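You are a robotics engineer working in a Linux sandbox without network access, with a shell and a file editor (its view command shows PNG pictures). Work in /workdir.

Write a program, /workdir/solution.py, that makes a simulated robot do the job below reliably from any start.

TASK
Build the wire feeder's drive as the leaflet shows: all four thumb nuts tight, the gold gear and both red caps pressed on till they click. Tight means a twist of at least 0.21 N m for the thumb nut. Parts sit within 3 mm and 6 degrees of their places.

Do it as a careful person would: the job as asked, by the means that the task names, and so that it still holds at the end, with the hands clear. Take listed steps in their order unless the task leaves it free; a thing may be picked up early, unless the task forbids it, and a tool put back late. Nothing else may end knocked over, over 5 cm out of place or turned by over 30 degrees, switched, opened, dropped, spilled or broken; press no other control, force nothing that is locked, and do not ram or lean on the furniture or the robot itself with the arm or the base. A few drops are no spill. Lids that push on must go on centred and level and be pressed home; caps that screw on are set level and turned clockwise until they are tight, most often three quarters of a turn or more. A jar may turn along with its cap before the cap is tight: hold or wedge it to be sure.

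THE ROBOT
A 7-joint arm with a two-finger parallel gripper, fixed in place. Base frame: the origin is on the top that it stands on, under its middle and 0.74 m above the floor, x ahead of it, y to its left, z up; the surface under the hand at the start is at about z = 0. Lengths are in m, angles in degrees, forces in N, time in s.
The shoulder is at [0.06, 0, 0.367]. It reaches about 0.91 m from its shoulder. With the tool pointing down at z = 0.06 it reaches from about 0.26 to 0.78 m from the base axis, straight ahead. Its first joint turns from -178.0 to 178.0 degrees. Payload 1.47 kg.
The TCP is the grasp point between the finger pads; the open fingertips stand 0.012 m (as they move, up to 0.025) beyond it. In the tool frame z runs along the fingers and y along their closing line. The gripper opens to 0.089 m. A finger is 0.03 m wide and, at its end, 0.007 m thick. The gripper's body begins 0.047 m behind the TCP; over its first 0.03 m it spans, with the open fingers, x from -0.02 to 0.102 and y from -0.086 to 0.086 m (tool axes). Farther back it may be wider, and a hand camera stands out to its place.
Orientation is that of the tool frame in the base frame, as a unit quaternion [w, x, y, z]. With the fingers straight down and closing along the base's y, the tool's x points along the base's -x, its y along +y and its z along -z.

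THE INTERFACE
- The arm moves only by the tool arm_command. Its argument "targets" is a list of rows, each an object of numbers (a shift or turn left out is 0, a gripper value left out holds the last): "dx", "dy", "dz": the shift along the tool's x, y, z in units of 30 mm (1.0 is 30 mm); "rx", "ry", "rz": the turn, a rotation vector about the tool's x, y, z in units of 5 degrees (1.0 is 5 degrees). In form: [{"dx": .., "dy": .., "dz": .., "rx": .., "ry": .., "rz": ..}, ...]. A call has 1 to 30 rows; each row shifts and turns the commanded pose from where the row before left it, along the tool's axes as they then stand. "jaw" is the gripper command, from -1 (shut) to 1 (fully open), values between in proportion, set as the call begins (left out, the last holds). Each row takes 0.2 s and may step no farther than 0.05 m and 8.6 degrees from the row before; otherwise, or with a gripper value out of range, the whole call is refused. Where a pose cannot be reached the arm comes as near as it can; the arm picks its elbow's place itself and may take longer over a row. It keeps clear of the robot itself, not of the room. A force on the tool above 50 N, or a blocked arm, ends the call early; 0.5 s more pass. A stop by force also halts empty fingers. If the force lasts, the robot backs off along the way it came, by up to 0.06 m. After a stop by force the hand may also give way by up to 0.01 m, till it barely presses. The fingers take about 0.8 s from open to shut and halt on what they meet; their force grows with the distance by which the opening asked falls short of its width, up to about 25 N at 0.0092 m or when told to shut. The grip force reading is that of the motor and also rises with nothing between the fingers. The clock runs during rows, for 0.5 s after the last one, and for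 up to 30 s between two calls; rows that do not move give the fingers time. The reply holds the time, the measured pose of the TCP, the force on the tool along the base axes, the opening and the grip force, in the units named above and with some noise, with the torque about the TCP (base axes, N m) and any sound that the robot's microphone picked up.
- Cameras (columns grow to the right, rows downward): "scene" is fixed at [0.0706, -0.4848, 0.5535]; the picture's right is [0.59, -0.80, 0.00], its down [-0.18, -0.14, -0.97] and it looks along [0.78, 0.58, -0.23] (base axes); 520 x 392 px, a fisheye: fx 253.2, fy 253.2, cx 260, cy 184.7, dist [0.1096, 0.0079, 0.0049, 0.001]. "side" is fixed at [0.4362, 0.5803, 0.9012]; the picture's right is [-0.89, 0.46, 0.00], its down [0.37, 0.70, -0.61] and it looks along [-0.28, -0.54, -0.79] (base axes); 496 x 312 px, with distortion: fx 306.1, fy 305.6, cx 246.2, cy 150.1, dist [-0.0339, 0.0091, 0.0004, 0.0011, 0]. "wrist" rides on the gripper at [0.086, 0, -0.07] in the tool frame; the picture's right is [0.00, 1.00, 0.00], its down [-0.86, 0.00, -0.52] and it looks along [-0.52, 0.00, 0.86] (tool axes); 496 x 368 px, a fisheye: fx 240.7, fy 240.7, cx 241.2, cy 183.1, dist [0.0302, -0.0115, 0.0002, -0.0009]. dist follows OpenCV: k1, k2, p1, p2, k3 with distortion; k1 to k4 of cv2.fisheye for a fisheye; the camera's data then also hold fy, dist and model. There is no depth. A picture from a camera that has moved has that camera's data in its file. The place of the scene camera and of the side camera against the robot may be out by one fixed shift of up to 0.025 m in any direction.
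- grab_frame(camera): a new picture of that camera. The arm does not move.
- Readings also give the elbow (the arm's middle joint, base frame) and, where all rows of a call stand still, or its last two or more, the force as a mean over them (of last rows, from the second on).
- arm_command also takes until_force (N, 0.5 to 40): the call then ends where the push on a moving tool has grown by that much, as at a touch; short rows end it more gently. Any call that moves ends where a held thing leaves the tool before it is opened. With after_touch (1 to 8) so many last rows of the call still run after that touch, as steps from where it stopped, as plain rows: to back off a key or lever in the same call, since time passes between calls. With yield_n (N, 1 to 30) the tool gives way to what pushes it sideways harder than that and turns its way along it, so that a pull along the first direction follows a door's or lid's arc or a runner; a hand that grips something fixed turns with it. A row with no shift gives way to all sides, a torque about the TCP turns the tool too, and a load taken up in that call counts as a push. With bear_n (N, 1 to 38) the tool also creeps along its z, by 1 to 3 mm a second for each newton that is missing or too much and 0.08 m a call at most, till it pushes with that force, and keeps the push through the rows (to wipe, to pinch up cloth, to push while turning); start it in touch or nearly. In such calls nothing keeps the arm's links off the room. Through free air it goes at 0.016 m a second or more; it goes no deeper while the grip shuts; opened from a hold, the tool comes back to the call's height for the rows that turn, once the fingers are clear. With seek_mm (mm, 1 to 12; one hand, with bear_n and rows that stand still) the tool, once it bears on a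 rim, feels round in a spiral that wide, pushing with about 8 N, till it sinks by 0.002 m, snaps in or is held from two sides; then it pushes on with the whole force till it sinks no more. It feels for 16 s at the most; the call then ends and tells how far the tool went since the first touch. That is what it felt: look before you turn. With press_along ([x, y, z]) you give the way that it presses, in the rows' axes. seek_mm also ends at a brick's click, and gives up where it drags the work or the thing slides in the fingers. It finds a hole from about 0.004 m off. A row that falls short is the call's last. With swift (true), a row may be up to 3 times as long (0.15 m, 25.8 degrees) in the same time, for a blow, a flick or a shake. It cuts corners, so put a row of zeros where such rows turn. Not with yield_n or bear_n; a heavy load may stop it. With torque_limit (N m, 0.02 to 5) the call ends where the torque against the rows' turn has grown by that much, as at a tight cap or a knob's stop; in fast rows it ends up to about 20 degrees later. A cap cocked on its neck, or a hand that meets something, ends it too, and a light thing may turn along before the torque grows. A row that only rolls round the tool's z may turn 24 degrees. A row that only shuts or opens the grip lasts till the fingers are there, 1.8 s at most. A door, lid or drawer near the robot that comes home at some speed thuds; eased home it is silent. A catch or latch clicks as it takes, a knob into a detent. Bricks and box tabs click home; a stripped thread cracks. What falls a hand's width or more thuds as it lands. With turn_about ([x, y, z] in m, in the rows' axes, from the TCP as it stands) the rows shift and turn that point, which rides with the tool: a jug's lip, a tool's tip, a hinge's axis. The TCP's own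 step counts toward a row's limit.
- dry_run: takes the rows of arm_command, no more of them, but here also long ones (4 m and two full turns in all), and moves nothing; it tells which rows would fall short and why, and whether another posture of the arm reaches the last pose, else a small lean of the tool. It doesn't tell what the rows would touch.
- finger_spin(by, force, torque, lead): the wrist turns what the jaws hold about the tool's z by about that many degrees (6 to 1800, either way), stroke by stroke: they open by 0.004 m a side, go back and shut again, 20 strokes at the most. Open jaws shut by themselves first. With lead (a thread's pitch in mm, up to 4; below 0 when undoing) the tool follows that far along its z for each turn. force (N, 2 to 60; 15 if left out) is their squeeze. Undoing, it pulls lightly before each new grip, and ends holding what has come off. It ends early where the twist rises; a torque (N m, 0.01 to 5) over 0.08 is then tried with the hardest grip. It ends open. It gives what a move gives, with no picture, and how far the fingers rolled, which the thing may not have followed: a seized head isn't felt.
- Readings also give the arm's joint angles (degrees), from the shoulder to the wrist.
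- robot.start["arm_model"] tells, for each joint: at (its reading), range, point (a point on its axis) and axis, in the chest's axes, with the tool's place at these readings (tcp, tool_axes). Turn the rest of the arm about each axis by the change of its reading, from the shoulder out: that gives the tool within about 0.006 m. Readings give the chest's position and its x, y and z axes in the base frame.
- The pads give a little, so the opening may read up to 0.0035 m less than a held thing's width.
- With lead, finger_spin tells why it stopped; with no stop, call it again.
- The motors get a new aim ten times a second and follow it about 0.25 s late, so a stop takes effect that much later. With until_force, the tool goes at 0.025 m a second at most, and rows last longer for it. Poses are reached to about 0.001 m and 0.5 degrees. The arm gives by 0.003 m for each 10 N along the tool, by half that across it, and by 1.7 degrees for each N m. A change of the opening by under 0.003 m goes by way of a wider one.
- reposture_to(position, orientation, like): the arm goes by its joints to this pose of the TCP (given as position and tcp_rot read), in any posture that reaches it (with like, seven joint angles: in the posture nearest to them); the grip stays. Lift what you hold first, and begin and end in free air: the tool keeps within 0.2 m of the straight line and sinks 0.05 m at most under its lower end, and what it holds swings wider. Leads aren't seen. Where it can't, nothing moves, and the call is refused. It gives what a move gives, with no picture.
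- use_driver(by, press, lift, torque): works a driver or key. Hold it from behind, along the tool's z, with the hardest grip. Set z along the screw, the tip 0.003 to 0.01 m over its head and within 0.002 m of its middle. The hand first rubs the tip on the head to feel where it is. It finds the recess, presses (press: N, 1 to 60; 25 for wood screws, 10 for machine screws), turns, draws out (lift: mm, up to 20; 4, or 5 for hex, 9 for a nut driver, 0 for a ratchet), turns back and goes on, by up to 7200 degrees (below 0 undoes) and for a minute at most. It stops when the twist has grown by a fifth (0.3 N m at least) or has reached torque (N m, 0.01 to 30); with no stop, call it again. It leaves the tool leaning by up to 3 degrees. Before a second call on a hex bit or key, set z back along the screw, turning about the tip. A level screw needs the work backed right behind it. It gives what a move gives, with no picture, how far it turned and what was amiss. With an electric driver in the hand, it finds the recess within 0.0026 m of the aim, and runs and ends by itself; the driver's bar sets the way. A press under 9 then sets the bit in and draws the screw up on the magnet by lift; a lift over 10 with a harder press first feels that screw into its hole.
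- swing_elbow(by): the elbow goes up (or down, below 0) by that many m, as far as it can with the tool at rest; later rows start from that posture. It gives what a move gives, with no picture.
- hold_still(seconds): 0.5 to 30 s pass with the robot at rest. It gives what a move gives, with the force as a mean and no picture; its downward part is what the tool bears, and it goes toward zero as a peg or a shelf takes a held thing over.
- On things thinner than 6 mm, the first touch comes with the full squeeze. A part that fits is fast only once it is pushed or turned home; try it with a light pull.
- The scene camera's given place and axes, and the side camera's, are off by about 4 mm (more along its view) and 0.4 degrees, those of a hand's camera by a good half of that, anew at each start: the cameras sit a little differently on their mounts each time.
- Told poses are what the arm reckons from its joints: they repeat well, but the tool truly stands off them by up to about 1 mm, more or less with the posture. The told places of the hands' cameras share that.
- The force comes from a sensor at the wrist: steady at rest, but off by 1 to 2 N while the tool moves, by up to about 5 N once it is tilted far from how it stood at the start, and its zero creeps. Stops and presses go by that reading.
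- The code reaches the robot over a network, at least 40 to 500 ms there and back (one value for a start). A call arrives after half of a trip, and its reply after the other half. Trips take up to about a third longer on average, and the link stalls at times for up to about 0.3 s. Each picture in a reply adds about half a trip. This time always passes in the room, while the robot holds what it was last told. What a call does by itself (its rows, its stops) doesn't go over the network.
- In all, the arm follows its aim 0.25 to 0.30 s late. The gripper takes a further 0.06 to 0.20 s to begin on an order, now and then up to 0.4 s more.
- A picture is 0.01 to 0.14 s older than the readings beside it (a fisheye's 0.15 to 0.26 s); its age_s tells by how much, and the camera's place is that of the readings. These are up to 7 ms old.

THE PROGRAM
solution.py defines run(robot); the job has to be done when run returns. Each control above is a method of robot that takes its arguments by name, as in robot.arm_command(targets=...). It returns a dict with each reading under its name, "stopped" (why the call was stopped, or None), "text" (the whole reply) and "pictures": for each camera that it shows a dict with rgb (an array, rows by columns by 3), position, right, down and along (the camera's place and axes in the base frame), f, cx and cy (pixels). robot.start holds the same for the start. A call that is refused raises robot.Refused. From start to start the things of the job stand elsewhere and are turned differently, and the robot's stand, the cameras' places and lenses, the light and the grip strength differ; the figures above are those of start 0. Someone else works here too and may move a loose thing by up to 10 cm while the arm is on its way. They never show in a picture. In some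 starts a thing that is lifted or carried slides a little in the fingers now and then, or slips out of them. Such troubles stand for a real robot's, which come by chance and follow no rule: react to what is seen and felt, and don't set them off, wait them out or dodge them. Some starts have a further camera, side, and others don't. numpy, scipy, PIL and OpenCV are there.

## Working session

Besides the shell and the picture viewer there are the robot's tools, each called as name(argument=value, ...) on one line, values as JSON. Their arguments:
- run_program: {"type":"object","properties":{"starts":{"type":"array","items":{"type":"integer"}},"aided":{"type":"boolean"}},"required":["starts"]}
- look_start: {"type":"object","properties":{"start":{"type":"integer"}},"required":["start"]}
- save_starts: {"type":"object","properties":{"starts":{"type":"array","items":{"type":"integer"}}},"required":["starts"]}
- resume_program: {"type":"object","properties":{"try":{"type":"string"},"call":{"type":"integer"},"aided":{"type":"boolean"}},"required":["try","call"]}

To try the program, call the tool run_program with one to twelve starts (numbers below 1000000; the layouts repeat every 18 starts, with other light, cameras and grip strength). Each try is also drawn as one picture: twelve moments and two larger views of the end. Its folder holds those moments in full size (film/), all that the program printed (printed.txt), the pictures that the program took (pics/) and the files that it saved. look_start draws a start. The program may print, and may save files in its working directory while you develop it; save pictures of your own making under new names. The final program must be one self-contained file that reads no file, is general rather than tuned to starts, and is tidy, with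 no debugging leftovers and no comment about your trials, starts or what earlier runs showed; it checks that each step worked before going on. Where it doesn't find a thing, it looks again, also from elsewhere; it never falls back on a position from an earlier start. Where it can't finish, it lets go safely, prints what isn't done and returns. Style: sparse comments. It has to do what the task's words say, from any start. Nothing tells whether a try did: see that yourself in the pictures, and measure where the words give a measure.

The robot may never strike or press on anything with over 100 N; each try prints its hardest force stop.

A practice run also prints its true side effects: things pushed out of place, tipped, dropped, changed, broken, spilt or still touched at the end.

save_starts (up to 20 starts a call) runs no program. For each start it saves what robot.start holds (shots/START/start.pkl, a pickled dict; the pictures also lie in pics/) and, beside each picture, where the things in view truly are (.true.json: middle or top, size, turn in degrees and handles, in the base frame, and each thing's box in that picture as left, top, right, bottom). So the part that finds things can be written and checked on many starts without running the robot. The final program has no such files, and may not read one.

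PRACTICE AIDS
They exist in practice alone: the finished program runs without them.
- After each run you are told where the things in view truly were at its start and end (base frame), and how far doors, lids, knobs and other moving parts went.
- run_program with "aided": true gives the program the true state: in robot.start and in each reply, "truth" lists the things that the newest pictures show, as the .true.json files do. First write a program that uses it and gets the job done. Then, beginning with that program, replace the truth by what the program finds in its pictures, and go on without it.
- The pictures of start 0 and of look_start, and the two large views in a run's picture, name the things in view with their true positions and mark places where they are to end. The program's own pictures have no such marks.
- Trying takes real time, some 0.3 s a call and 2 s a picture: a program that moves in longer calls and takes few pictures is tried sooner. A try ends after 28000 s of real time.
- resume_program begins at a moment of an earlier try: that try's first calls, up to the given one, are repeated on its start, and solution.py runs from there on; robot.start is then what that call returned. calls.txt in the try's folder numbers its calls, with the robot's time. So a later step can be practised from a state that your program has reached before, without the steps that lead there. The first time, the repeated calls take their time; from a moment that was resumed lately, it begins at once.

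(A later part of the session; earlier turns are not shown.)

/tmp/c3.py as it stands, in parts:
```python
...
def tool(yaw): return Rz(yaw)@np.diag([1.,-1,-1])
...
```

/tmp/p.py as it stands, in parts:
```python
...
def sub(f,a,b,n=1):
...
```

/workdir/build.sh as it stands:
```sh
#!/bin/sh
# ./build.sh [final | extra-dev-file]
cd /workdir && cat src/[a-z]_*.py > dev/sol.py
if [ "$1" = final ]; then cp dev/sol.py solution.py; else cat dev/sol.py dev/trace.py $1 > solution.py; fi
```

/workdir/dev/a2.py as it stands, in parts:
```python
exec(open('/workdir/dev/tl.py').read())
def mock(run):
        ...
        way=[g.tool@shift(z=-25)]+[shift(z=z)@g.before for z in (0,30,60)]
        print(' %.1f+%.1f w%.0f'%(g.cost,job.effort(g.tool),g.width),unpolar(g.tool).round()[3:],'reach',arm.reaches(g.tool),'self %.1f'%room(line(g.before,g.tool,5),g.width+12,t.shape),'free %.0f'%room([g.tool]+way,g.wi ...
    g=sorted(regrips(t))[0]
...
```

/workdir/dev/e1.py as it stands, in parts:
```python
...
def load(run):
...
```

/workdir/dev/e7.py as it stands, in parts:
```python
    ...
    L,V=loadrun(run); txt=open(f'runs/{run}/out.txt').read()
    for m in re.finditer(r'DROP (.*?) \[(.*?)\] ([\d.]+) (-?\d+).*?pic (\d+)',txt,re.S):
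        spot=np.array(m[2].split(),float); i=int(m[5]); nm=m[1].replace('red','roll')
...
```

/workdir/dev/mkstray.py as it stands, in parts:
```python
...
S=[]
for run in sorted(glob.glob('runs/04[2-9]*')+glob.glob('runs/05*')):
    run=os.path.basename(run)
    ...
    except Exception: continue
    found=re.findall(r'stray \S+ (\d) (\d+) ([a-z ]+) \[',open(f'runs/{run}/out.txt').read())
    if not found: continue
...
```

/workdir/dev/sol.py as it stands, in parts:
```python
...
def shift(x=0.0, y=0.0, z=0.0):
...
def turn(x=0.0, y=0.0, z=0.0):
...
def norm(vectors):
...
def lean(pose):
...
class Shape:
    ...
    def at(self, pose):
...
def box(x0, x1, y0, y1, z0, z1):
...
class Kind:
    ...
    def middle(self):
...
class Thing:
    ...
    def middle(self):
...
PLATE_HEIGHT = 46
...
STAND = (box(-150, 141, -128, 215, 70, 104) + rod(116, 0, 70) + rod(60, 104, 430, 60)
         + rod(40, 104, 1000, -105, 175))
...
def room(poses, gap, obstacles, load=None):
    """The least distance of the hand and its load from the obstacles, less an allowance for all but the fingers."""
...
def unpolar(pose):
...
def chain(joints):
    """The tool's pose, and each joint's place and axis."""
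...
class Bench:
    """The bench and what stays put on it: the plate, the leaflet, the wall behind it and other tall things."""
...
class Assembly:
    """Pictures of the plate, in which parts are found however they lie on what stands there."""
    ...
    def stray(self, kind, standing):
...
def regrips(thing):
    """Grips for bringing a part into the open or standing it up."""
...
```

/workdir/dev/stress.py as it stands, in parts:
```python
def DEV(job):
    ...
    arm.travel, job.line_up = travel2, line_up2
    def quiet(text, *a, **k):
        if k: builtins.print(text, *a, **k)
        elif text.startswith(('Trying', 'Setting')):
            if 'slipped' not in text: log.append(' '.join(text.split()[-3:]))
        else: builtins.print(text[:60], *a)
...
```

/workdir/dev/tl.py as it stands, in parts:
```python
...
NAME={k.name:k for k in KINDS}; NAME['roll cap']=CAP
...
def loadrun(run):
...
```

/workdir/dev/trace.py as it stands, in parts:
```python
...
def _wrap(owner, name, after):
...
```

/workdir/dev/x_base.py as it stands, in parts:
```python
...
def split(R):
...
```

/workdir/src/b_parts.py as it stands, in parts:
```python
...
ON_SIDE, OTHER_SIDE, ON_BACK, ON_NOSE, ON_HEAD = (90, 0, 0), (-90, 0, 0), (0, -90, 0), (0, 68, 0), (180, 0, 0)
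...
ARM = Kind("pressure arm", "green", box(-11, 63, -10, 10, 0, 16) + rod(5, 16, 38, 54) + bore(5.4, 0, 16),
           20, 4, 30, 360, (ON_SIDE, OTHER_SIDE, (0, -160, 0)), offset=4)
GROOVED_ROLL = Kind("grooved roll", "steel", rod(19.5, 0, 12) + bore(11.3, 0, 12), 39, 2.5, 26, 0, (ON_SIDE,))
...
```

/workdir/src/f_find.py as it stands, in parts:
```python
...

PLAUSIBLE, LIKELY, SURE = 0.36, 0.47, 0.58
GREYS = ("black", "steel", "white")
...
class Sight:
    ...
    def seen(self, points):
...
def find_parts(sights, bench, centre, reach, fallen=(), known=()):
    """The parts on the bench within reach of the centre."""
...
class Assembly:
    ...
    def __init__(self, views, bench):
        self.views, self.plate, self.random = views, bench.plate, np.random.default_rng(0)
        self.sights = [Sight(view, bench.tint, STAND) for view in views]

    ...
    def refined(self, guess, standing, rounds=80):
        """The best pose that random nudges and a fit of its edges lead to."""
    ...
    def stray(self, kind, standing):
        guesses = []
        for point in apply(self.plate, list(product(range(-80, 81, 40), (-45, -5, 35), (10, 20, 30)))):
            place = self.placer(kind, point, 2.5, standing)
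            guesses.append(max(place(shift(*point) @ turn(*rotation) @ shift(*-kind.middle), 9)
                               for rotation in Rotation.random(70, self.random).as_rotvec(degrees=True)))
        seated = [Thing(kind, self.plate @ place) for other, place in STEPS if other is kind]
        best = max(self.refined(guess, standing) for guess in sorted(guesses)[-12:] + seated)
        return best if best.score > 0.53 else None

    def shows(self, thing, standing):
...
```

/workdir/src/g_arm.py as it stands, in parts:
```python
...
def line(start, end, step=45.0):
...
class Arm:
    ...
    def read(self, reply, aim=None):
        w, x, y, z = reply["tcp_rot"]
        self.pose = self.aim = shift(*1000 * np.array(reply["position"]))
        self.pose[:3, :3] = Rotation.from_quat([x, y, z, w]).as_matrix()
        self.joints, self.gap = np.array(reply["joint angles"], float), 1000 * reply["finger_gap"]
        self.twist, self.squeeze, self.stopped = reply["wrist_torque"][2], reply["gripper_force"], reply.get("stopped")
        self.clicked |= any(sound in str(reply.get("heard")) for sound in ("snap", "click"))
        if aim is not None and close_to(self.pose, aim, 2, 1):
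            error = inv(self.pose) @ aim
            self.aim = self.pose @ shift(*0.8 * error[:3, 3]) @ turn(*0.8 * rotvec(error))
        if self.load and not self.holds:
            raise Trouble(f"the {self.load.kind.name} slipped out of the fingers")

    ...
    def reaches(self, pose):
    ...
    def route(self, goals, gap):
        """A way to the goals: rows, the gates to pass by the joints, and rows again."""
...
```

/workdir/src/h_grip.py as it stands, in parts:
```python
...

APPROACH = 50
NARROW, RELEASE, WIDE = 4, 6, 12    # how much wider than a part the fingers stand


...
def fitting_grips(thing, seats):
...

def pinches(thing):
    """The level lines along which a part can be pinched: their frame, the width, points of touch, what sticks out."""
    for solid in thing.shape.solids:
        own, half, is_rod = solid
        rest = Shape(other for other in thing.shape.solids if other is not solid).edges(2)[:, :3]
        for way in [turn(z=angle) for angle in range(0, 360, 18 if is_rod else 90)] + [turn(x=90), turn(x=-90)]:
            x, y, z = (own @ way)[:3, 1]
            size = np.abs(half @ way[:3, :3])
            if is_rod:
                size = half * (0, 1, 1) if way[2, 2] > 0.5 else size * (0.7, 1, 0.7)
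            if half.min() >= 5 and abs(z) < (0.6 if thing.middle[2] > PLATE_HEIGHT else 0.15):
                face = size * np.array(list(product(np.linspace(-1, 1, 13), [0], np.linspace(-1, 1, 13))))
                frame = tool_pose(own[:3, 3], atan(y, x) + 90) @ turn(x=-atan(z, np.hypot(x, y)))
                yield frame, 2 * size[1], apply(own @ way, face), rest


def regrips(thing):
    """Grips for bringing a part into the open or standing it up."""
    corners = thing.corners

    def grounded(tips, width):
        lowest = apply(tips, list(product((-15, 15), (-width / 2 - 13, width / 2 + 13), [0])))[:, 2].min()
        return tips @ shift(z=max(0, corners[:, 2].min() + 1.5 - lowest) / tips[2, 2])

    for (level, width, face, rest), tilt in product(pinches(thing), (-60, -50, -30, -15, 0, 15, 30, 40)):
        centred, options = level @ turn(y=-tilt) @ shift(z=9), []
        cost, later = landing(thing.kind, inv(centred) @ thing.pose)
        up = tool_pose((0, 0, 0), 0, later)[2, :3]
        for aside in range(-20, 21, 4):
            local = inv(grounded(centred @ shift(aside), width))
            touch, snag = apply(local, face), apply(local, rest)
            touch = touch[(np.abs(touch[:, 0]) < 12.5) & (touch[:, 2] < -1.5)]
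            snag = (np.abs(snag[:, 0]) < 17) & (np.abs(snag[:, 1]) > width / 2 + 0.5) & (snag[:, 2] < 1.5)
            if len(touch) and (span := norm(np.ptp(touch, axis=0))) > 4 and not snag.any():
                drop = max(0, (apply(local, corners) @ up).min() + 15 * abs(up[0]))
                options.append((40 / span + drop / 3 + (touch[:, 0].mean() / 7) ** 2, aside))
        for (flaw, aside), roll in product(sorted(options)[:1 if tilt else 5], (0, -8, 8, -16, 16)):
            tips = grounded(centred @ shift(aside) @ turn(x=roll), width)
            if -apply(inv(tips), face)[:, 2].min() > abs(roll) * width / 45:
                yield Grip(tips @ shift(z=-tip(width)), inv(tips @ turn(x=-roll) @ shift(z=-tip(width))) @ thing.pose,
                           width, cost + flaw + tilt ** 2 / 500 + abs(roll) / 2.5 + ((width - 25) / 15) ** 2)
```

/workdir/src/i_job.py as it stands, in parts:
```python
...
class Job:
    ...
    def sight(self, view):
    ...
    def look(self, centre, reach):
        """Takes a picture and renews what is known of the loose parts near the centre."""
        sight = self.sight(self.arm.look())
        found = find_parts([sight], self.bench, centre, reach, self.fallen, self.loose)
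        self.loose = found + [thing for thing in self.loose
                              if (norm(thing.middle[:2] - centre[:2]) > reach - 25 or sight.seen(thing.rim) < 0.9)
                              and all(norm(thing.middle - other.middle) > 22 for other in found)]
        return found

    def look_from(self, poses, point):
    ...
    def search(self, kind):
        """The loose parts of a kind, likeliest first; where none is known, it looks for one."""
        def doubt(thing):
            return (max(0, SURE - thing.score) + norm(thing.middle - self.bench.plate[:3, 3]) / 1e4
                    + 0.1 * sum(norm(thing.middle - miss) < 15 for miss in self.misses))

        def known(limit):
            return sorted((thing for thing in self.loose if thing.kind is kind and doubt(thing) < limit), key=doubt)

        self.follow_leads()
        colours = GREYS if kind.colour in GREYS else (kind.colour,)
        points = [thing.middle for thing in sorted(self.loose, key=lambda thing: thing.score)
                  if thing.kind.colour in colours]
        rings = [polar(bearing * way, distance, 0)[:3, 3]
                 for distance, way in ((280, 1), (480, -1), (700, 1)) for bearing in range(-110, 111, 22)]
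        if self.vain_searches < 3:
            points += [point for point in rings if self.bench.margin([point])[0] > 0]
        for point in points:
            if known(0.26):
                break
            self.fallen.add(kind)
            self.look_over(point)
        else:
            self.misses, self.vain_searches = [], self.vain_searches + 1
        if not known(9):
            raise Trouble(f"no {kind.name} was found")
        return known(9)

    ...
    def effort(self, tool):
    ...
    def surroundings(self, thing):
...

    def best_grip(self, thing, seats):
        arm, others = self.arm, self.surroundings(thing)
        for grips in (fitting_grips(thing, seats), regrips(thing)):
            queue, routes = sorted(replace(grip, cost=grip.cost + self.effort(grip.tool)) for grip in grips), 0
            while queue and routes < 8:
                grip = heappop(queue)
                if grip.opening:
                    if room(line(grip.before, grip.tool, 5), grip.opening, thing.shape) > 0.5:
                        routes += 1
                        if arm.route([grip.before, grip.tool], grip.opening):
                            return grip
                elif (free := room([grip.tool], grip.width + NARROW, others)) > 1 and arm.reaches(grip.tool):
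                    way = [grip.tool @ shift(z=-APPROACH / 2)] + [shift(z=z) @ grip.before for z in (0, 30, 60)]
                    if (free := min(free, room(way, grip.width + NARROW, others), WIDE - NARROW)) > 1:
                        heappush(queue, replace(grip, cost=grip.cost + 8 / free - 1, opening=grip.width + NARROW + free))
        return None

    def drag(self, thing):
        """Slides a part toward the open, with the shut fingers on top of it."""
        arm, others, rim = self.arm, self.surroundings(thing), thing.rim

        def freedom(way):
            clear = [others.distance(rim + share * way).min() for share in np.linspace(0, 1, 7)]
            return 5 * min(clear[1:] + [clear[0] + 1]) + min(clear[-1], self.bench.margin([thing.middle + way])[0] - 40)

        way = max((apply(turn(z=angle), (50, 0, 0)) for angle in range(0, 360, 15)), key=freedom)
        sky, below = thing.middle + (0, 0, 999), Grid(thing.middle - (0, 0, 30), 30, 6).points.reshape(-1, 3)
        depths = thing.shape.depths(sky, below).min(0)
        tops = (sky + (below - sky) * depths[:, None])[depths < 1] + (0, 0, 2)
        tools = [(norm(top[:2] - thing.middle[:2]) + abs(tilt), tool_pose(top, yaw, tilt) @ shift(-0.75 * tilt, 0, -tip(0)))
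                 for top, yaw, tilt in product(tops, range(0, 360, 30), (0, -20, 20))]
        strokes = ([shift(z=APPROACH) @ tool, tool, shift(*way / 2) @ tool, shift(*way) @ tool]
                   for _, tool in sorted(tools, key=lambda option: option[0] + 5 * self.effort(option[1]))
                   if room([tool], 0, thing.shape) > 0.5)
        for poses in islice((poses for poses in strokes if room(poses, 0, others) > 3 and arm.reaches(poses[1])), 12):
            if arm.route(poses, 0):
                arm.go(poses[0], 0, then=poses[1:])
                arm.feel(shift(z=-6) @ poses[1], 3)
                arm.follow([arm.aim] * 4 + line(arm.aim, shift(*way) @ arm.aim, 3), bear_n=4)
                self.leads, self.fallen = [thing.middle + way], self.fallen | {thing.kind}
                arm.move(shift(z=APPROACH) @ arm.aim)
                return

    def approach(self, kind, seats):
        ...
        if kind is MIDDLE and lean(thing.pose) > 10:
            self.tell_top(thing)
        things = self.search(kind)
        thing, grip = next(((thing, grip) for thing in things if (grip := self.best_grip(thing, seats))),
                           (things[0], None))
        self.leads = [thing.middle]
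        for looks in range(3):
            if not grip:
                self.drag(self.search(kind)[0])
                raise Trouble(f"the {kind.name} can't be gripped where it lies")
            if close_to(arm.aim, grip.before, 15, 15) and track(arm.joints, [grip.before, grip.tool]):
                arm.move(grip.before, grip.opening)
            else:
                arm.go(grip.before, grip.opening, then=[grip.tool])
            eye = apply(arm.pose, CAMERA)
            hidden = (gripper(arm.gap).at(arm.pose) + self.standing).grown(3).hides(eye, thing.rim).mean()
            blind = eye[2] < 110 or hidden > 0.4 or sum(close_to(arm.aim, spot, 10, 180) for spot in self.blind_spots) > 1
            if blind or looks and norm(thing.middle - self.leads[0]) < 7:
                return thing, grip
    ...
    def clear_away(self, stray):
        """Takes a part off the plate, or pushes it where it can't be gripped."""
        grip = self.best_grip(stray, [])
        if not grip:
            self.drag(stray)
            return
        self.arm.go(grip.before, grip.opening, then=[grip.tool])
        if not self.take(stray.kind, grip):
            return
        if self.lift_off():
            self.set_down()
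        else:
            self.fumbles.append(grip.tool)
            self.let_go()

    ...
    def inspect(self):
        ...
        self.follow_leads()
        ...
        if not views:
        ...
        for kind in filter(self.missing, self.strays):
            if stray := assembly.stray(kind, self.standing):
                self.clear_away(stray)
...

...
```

```bash
cd /workdir && cat > dev/mk.py <<'E'
exec(open('/workdir/dev/tl.py').read())
import re
def mock(run,line):
    """job state at a line number of the log"""
    T=open(f'runs/{run}/out.txt').read().split('\n')[:line]
    j=eval(re.findall(r'\[(?:-?\d+, ){6}-?\d+\]','\n'.join(T))[-1]); p=chain(j)[0]; x,y,z,w=Rotation.from_matrix(p[:3,:3]).as_quat()
    class R:
        Refused=KeyError
        start={'tcp_rot':[w,x,y,z],'position':p[:3,3]/1000,'joint angles':j,'finger_gap':.0888,'wrist_torque':[0,0,0],'gripper_force':0}
    job=Job(R); arm=job.arm; L,V=loadrun(run); B=job.bench=Bench(V[:9]); B.plate=L['plate']
    arm.obstacles=STAND+B.tall; arm.ground=box(-999,999,-999,999,-99,40)+box(-115,115,-82,126,-99,45).at(B.plate)
    i=int(re.findall(r'pic (\d+)','\n'.join(T))[-1]); job.built=[Thing(NAME[a],b) for a,b in L['views'][i]['things']]
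    return job,L,V,i
def why(job,t,n=12):
    o=job.surroundings(t); arm=job.arm; G=sorted(replace(g,cost=g.cost+job.effort(g.tool)) for g in regrips(t)); F=[room([g.tool],g.width+4,o) for g in G]
    print(len(G),'grips; best free',np.sort(F)[-5:])
    for g in [g for g,f in zip(G,F) if f>-1 and arm.reaches(g.tool)][:n]:
        way=[g.tool@shift(z=-25)]+[shift(z=z)@g.before for z in (0,30,60)]
        print(' %.1f w%.0f'%(g.cost,g.width),unpolar(g.tool).round()[1:],'self %.1f'%room(line(g.before,g.tool,5),g.width+12,t.shape),'free %.1f %.1f'%(room([g.tool],g.width+4,o),room(way,g.width+4,o)),'route',bool(arm.route([g.before,g.tool],g.width+12)))
E
cat > dev/a3.py <<'E'
exec(open('/workdir/dev/mk.py').read())
run=sys.argv[1]; lines=[(n,l) for n,l in enumerate(open(f'runs/{run}/out.txt')) if ' stray ' in l]
n,l=lines[int(sys.argv[2])]; print(l.strip()); job,L,V,i=mock(run,n)
t=Assembly(V[i-2:i+1],job.bench).stray(NAME[re.search(r'\d ([a-z ]+) \[',l)[1]],job.standing); why(job,t)
E
./build.sh; export OPENBLAS_NUM_THREADS=1; python3 dev/a3.py 044_start0 -2 & python3 dev/a3.py 044_start1 -1 > /tmp/o1; wait; cat /tmp/o1
```

```text
135 [[ 4.9  5.1  5.8  7.1  8.   9.1  9.6]
 [-2.7 -2.5 -1.9 -0.5  0.3  1.8  3.7]
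 [ 1.   1.   1.   1.   1.   1.7  3. ]]
[(7.6, 3.7, 2, '044_start5'), (9.6, 2.0, 1, '035_start181'), (9.1, 1.4, 1, '034_start165'), (8.6, 0.9, 1, '034_start162'), (8.2, 0.5, 1, '035_start183'), (9.0, 0.4, 1, '034_start173'), (8.1, 0.4, 1, '041_start182'), (8.1, 0.3, 1, '035_start178')]
[(4.9, -2.7, 1, '034_start170'), (5.0, -2.6, 1, '044_start1'), (5.2, -2.5, 1, '034_start167'), (5.3, -2.4, 1, '044_start1')]
609.0 stray 19.0s 3 49 drive gear [280.8  50.7  57. ] yaw 71 lean 1 sc 0.77+0.00
240 grips; best free [0.14 0.15 0.15 0.34 0.34]
 5.6 w39 [227.  70.  22.  -0.  -0.] self 5.9 free -0.7 -1.2 route True
 5.7 w39 [223.  70.   4.   0.   0.] self 5.8 free -0.4 -1.0 route True
 5.9 w39 [230.  70.  22.  -0.  -0.] self 5.9 free -0.7 -1.1 route True
 5.9 w39 [223.  70.  23.  -0.  -0.] self 5.8 free -0.7 -1.3 route True
 6.7 w39 [219.  70.   5.   0.   0.] self 5.8 free -0.8 -1.1 route True
 6.7 w39 [235.  70.   4.   0.   0.] self 5.8 free -0.7 2.5 route True
 6.9 w39 [234.  70.  22.  -0.  -0.] self 5.8 free -0.7 -1.0 route True
 7.3 w39 [ 230.   70. -158.   -0.   -0.] self 5.8 free -0.7 -1.1 route True
 8.3 w39 [ 234.   70. -158.   -0.   -0.] self 5.8 free -0.7 -1.0 route True
 9.2 w39 [225.  73.  59. -13.   7.] self 5.8 free 0.3 -2.1 route True
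 9.4 w39 [227.  74.  76.  14.  -4.] self 5.8 free -0.9 4.7 route True
 9.4 w39 [226.  74.  77. -15.   3.] self 5.8 free 0.1 5.1 route True
135 [[ 4.9  5.1  5.8  7.1  8.   9.1  9.6]
 [-2.7 -2.5 -1.9 -0.5  0.3  1.8  3.7]
 [ 1.   1.   1.   1.   1.   1.7  3. ]]
[(7.6, 3.7, 2, '044_start5'), (9.6, 2.0, 1, '035_start181'), (9.1, 1.4, 1, '034_start165'), (8.6, 0.9, 1, '034_start162'), (8.2, 0.5, 1, '035_start183'), (9.0, 0.4, 1, '034_start173'), (8.1, 0.4, 1, '041_start182'), (8.1, 0.3, 1, '035_start178')]
[(4.9, -2.7, 1, '034_start170'), (5.0, -2.6, 1, '044_start1'), (5.2, -2.5, 1, '034_start167'), (5.3, -2.4, 1, '044_start1')]
1983.2 stray 10.3s 3 133 thumb nut [319.  -56.6  70.1] yaw -173 lean 32 sc 0.82+0.00
452 grips; best free [-1.78 -1.52 -1.52 -0.33 -0.33]
 15.1 w28 [275.  96.  81. -10.  27.] self 5.8 free -0.3 4.5 route True
 15.2 w28 [275.  96. -99. -10.  27.] self 5.8 free -0.3 4.5 route True
```

```bash
cd /workdir && mv dev/nt.py dev/nutturns.py; rm -rf dev/__pycache__; python3 - <<'E'
exec(open('/tmp/p.py').read())
J='i_job.py'
sub('f_find.py','''        best = max(self.refined(guess, standing) for guess in sorted(guesses)[-12:] + seated)
        return best if best.score > 0.53 else None
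''','''        return max(self.refined(guess, standing) for guess in sorted(guesses)[-12:] + seated)
''')
sub(J,'if stray := assembly.stray(kind, self.standing):','if (stray := assembly.stray(kind, self.standing)).score > LIKELY:')
E
./build.sh; export OPENBLAS_NUM_THREADS=1; sed -i 's/^print(\[(s\[0\].*/print(len(S))/; s/runs\/04\[2-9\]/runs\/04[3-9]/' dev/mkstray.py; cp dev/stray.pkl dev/stray42.pkl; timeout 570 python3 dev/mkstray.py
```

```text
100
```

```bash
cd /workdir && export OPENBLAS_NUM_THREADS=1; python3 dev/st.py s > /tmp/st.out; grep none /tmp/st.out | awk '{print $(NF-1), $1, $(NF-2)}' | sort -r | head -12 | tr '\n' ';'; echo; grep -v none /tmp/st.out | awk '{print $(NF-4), $1, $(NF-5), "err", $(NF-2), $NF}' | sort | head -16 | tr '\n' ';'; echo;  grep -v none /tmp/st.out | awk '$(NF-2)>3'; wc -l /tmp/st.out
```

```text
Still running in the background as job /tmp/bash_jobs.1000/950fcf45cecf (pid 15133).
```

```bash
cat /tmp/bash_jobs.1000/950fcf45cecf/stdout
```

```text
0.89 043_10/53 nut;0.77 044_1/105 nut;0.73 044_11/99 nut;0.48 044_5/58 roll;0.46 044_5/68 roll;0.46 044_1/79 nut;0.45 044_13/120 roll;0.44 044_11/83 nut;0.41 044_6/98 roll;0.41 044_11/155 cap;0.40 044_2/109 gear;0.40 044_1/98 nut;
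0.46 044_2/175 roll err 67 90/61;0.52 044_11/63 guide err 3 175/0;0.54 044_2/172 roll err 1 123/60;0.55 044_5/174 roll err 1 114/63;0.56 044_11/139 cap err 2 91/0;0.57 043_2/20 guide err 2 91/90;0.59 044_1/50 roll err 1 1/0;0.59 044_1/54 roll err 1 179/0;0.60 044_1/64 guide err 1 12/12;0.61 043_10/88 cap err 1 92/90;0.61 044_2/125 gear err 2 3/0;0.61 044_2/43 guide err 1 86/90;0.62 044_11/59 guide err 1 166/14;0.64 044_13/26 guide err 1 91/90;0.64 044_13/54 gear err 1 2/0;0.64 044_2/61 gear err 1 117/117;
043_2/46 let guide 0.68 err 12 lean 180/0
044_2/175 oved roll 0.46 err 67 lean 90/61
044_5/124 thumb nut 0.80 err 35 lean 57/90
044_5/159 thumb nut 0.88 err 128 lean 2/0
100 /tmp/st.out
```

```bash
cd /workdir && f=runs/044_start6/out.txt; a=$(grep -n "DROP pressure roll" $f | head -1 | cut -d: -f1); sed -n "$a,\$p" $f | grep -E "^ +pressure roll|=====|TROUBLE| stray " | cut -c1-90 | awk 'NR<26'; python3 - <<'E'
import pickle,numpy as np
L=pickle.load(open('/workdir/runs/044_start6/log.pkl','rb'))
print({tuple(np.round(t['centre'],3)) for l in L['views'][95:] for t in l['truth'] or [] if t['name']=='pressure roll'})
E
```

```text
1564.9 TROUBLE slipped
1564.9 ===== step 14 pressure roll 0.1s [([17.0, 404.0, 88.0, -62.0], -8.5), ([17.0, 404.0
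         pressure roll [421.9  -6.4   6. ] yaw 0 lean 0 sc 0.63+0.09
1588.4 stray 8.7s 3 98 pressure roll [none]
         pressure roll [422.7  -5.8   6. ] yaw 0 lean 0 sc 0.64+0.10
1616.5 ===== step 15 pressure roll 0.1s [([11.0, 346.0, 88.0, -56.0], -9.4), ([11.0, 346.0
1626.3 TROUBLE the pressure roll can't be gripped where it lies
1626.3 ===== step 15 pressure roll 0.1s [([11.0, 346.0, 88.0, -56.0], -8.9), ([11.0, 346.0
1635.6 TROUBLE the pressure roll can't be gripped where it lies
1635.6 ===== step 15 pressure roll 0.2s [([11.0, 346.0, 88.0, -56.0], -9.9), ([11.0, 346.0
         pressure roll [100.2 -86.3   6. ] yaw 0 lean 0 sc 0.40+0.03
1648.9 TROUBLE the pressure roll can't be gripped where it lies
1648.9 ===== step 15 pressure roll 0.1s [([11.0, 346.0, 88.0, -56.0], -9.4), ([11.0, 346.0
         pressure roll [ 96.1 -87.9   6. ] yaw -0 lean 0 sc 0.38+0.03
1658.2 TROUBLE the pressure roll can't be gripped where it lies
1658.2 ===== step 15 pressure roll 0.2s [([11.0, 346.0, 88.0, -56.0], -8.9), ([11.0, 346.0
         pressure roll [105.  -80.2   6. ] yaw 0 lean 0 sc 0.37+0.03
1671.3 TROUBLE the pressure roll can't be gripped where it lies
1671.3 ===== step 15 pressure roll 0.2s [([11.0, 346.0, 88.0, -56.0], -9.9), ([11.0, 346.0
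1680.7 TROUBLE the pressure roll can't be gripped where it lies
1680.7 ===== step 15 pressure roll 0.1s [([11.0, 346.0, 88.0, -56.0], -9.4), ([11.0, 346.0
1693.3 TROUBLE the pressure roll can't be gripped where it lies
1693.3 ===== step 15 pressure roll 0.1s [([11.0, 346.0, 88.0, -56.0], -8.9), ([11.0, 346.0
1701.5 TROUBLE the pressure roll can't be gripped where it lies
1701.5 ===== step 15 pressure roll 0.2s [([11.0, 346.0, 88.0, -56.0], -9.9), ([11.0, 346.0
{(np.float64(0.444), np.float64(0.121), np.float64(0.068)), (np.float64(0.424), np.float64(-0.005), np.float64(0.006)), (np.float64(0.443), np.float64(0.12), np.float64(0.104)), (np.float64(0.674), np.float64(0.143), np.float64(0.006))}
```

```bash
cd /workdir && f=runs/044_start6/out.txt; grep -nE "^ +[a-z ]+\[ ?6[5-9][0-9]\.[0-9]? +1[2-6][0-9]" $f | cut -c1-100;  grep -nE "^ +pressure roll" $f | head -4 | cut -c1-100; grep -E "DROP|vain" $f | head -3; sed -n '/^ *1616.5 ====/,/^ *1626.3 TROUBLE/p' $f | cut -c1-130
```

```text
48:         pressure roll [672.2 143.4   6. ] yaw -0 lean 0 sc 0.77+0.02 
201:         pressure roll [671.9 144.    6. ] yaw 0 lean 0 sc 0.67+0.09 
454:         pressure roll [672.6 143.7   6. ] yaw 0 lean 0 sc 0.78+0.05
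607:         pressure roll [672.2 142.6   6. ] yaw 0 lean 0 sc 0.68+0.10
705:         middle guide [658.2 141.   19.8] yaw 129 lean 0 sc 0.46+0.02
48:         pressure roll [672.2 143.4   6. ] yaw -0 lean 0 sc 0.77+0.02 
49:         pressure roll [ 346.6 -219.6    6. ] yaw -0 lean 0 sc 0.73+0.02 
51:         pressure roll [101.   92.9   6. ] yaw -0 lean 0 sc 0.37+0.01 
54:         pressure roll [106.  -78.9   6. ] yaw -0 lean 0 sc 0.43+0.01
 788.0 DROP thumb nut view 53
 985.1 DROP thumb nut view 62
1334.7 DROP thumb nut view 83
1616.5 ===== step 15 pressure roll 0.1s [([11.0, 346.0, 88.0, -56.0], -9.4), ([11.0, 346.0, 88.0, 124.0], -8.8)]
1620.2 #736 arm 14 rz85 {'jaw': 1.0} [ 201.2 -244.3  189.2] F [0.3, -1.6, -0.4] Tz -0.05 gap 88.7/0.1 [-38, -25, -25, 164, -16, 40
1621.3 #738 pic 100
1621.3 found 0.3s 
         red cap [ 223.1 -165.4    7.7] yaw -0 lean 0 sc 0.83+0.07
1621.3 grip 0.2s pressure roll [106.  -78.9   6. ] yaw -0 lean 0 sc 0.43+0.01 None
1621.3 grip 0.2s pressure roll [101.   92.9   6. ] yaw -0 lean 0 sc 0.37+0.01 None
1625.2 #739 arm 11 rz-70 {'jaw': 1.0} [ 202.1 -243.6  190.3] F [0.0, -1.7, -0.1] Tz -0.04 gap 88.7/0.0 [-27, -28, -37, 164, -25, 4
1626.3 #741 pic 101
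1626.3 found 0.2s 
         red cap [ 222.8 -164.6    7.7] yaw 0 lean 0 sc 0.86+0.07
1626.3 TROUBLE the pressure roll can't be gripped where it lies
```

```bash
cd /workdir && python3 - <<'E'
exec(open('/tmp/p.py').read())
J='i_job.py'
sub(J,'self.standing)).score > LIKELY:','self.standing)).score > STRAY:')
sub('f_find.py','PLAUSIBLE, LIKELY, SURE = 0.36, 0.47, 0.58','PLAUSIBLE, LIKELY, STRAY, SURE = 0.36, 0.47, 0.53, 0.58')
sub('f_find.py','default_rng(0)','default_rng()')
sub(J,'''        found = find_parts([sight], self.bench, centre, reach, self.fallen, self.loose)
        self.loose = found + [thing for thing in self.loose
                              if (norm(thing.middle[:2] - centre[:2]) > reach - 25 or sight.seen(thing.rim) < 0.9)
                              and all(norm(thing.middle - other.middle) > 22 for other in found)]
        return found
''','''        unseen = [old for old in self.loose
                  if norm(old.middle[:2] - centre[:2]) > reach - 25 or sight.seen(old.rim) < 0.9]
        found = [new for new in find_parts([sight], self.bench, centre, reach, self.fallen, self.loose)
                 if all(new.score > min(old.score, SURE) for old in unseen if norm(new.middle - old.middle) < 22)]
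        self.loose = found + [old for old in unseen if all(norm(new.middle - old.middle) > 22 for new in found)]
        return found
''')
sub(J,'''                self.drag(self.search(kind)[0])
''','''                self.drag(self.search(kind)[0])
                self.misses += [other.middle for other in things]
''')
sub(J,'''            self.misses, self.vain_searches = [], self.vain_searches + 1
''','''            self.misses, self.vain_searches = [], self.vain_searches + 1
            self.strays.add(kind)
''')
s=open('src/'+J).read()
a=s.index('    def best_grip('); b=s.index('    def drag(')
open('src/'+J,'w').write(s[:a]+'''    def best_grip(self, thing, seats, play=NARROW):
        arm, others = self.arm, self.surroundings(thing)
        for grips in (fitting_grips(thing, seats), regrips(thing)):
            queue, routes = sorted(replace(grip, cost=grip.cost + self.effort(grip.tool)) for grip in grips), 0
            while queue and routes < 8:
                grip = heappop(queue)
                gap = grip.width + play
                if grip.opening:
                    if room(line(grip.before, grip.tool, 5), grip.opening, thing.shape) > 0.5:
                        routes += 1
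                        if arm.route([grip.before, grip.tool], grip.opening):
                            return grip
                elif (free := room([grip.tool], gap, others)) > 1 and arm.reaches(grip.tool):
                    way = [grip.tool @ shift(z=-APPROACH / 2)] + [shift(z=z) @ grip.before for z in (0, 30, 60)]
                    if (free := min(free, room(way, gap, others), WIDE - play)) > 1:
                        heappush(queue, replace(grip, cost=grip.cost + 8 / free - 1, opening=gap + free))
        return None

'''+s[b:])
sub(J,'grip = self.best_grip(stray, [])','grip = self.best_grip(stray, []) or self.best_grip(stray, [], 1)')
H='h_grip.py'
sub(H,'''def pinches(thing):
    """The level lines along which a part can be pinched: their frame, the width, points of touch, what sticks out."""''','''def pinches(thing, slope):
    """The lines along which a part can be pinched: their frame, the width, points of touch, what sticks out."""''')
sub(H,'abs(z) < (0.6 if thing.middle[2] > PLATE_HEIGHT else 0.15)','abs(z) < slope')
sub(H,'''    corners = thing.corners

''','''    corners = thing.corners
    slope, depths = (0.6, (9, 4, 0)) if thing.middle[2] > PLATE_HEIGHT else (0.15, (9,))

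''')
sub(H,'''    for (level, width, face, rest), tilt in product(pinches(thing), (-60, -50, -30, -15, 0, 15, 30, 40)):
        centred, options = level @ turn(y=-tilt) @ shift(z=9), []''','''    for (frame, width, face, rest), tilt, depth in product(pinches(thing, slope), TILTS, depths):
        centred, options = frame @ turn(y=-tilt) @ shift(z=depth), []''')
sub(H,'''APPROACH = 50
''','''APPROACH = 50
TILTS = (-60, -50, -30, -15, 0, 15, 30, 40)
''')
sub(H,'options.append((40 / span + drop / 3 +','options.append((40 / span + (drop + 9 - depth) / 3 +')
E
./build.sh; cat > dev/a4.py <<'E'
exec(open('/workdir/dev/mk.py').read())
from multiprocessing import Pool
import time
def one(a):
    run,n,l=a; job,L,V,i=mock(run,n); k=NAME[re.search(r'\d ([a-z ]+) \[',l)[1]]
    t=Assembly(V[i-2:i+1],job.bench).stray(k,job.standing); t0=time.time()
    g=job.best_grip(t,[]); h=g or job.best_grip(t,[],1)
    return '%s %s lean %.0f %.0fs '%(run[4:],k.name,lean(t.pose),time.time()-t0)+('NONE' if not h else '%s w%.0f+%.1f cost %.0f %s'%('' if g else 'tight',h.width,h.opening-h.width,h.cost,unpolar(h.tool)[4:].round()))
C=[]
for f in sorted(glob.glob('runs/04[34]*/out.txt')):
    T=open(f).read().split('\n'); seen=set()
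    for n,l in enumerate(T):
        if '=====' in l: step=l.split()[3]
        if ' stray ' in l and T[n+1].endswith('None') and step not in seen: seen.add(step); C.append((f.split('/')[1],n,l))
with Pool(2) as P: print('\n'.join(P.map(one,C,1)))
E
OPENBLAS_NUM_THREADS=1 python3 dev/a4.py
```

```text
start1 grooved roll lean 89 2s NONE
start10 red cap lean 6 12s NONE
start2 middle guide lean 91 0s  w40+5.2 cost 48 [-23.  21.]
start2 drive gear lean 1 1s  w20+12.0 cost 7 [-0.  0.]
start0 drive gear lean 1 1s  w20+6.6 cost 9 [ 1. -0.]
start1 grooved roll lean 33 2s NONE
start1 thumb nut lean 49 3s NONE
start1 thumb nut lean 50 3s NONE
start11 thumb nut lean 44 1s  w28+5.9 cost 18 [-0.  2.]
start11 pressure roll lean 41 1s  w39+6.3 cost 19 [4. 3.]
start13 inlet guide lean 91 0s  w24+5.2 cost 30 [60. -6.]
start13 roll gear lean 1 1s  w22+11.3 cost 7 [ 1. -0.]
start13 grooved roll lean 72 1s  w39+5.7 cost 46 [43. 24.]
start2 inlet guide lean 90 0s  w14+5.3 cost 28 [ -9. -12.]
start2 middle guide lean 12 0s  w14+9.8 cost 4 [6. 6.]
start5 thumb nut lean 102 1s NONE
start5 thumb nut lean 57 2s NONE
start5 red cap lean 5 11s NONE
```

```bash
cd /workdir && python3 - <<'E'
exec(open('/tmp/p.py').read())
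sub('b_parts.py','(ON_SIDE, OTHER_SIDE, (0, -160, 0)), offset=4)','(ON_SIDE, OTHER_SIDE, ON_BACK, (0, 90, 0), (0, -160, 0)), offset=4)')
s=open('dev/stress.py').read()
s=s.replace("    def quiet","""    _wrap(Assembly, 'stray', lambda r, a, t: log.append('s%.2f' % r.score))
    _wrap(Assembly, 'shows', lambda r, a, t: r or log.append('KNOCKED ' + a[1].kind.name[:3]))
    def quiet""")
open('dev/stress.py','w').write(s)
E
./build.sh dev/stress.py; cp -r src dev/src_v7
```

```text
(no output)
```

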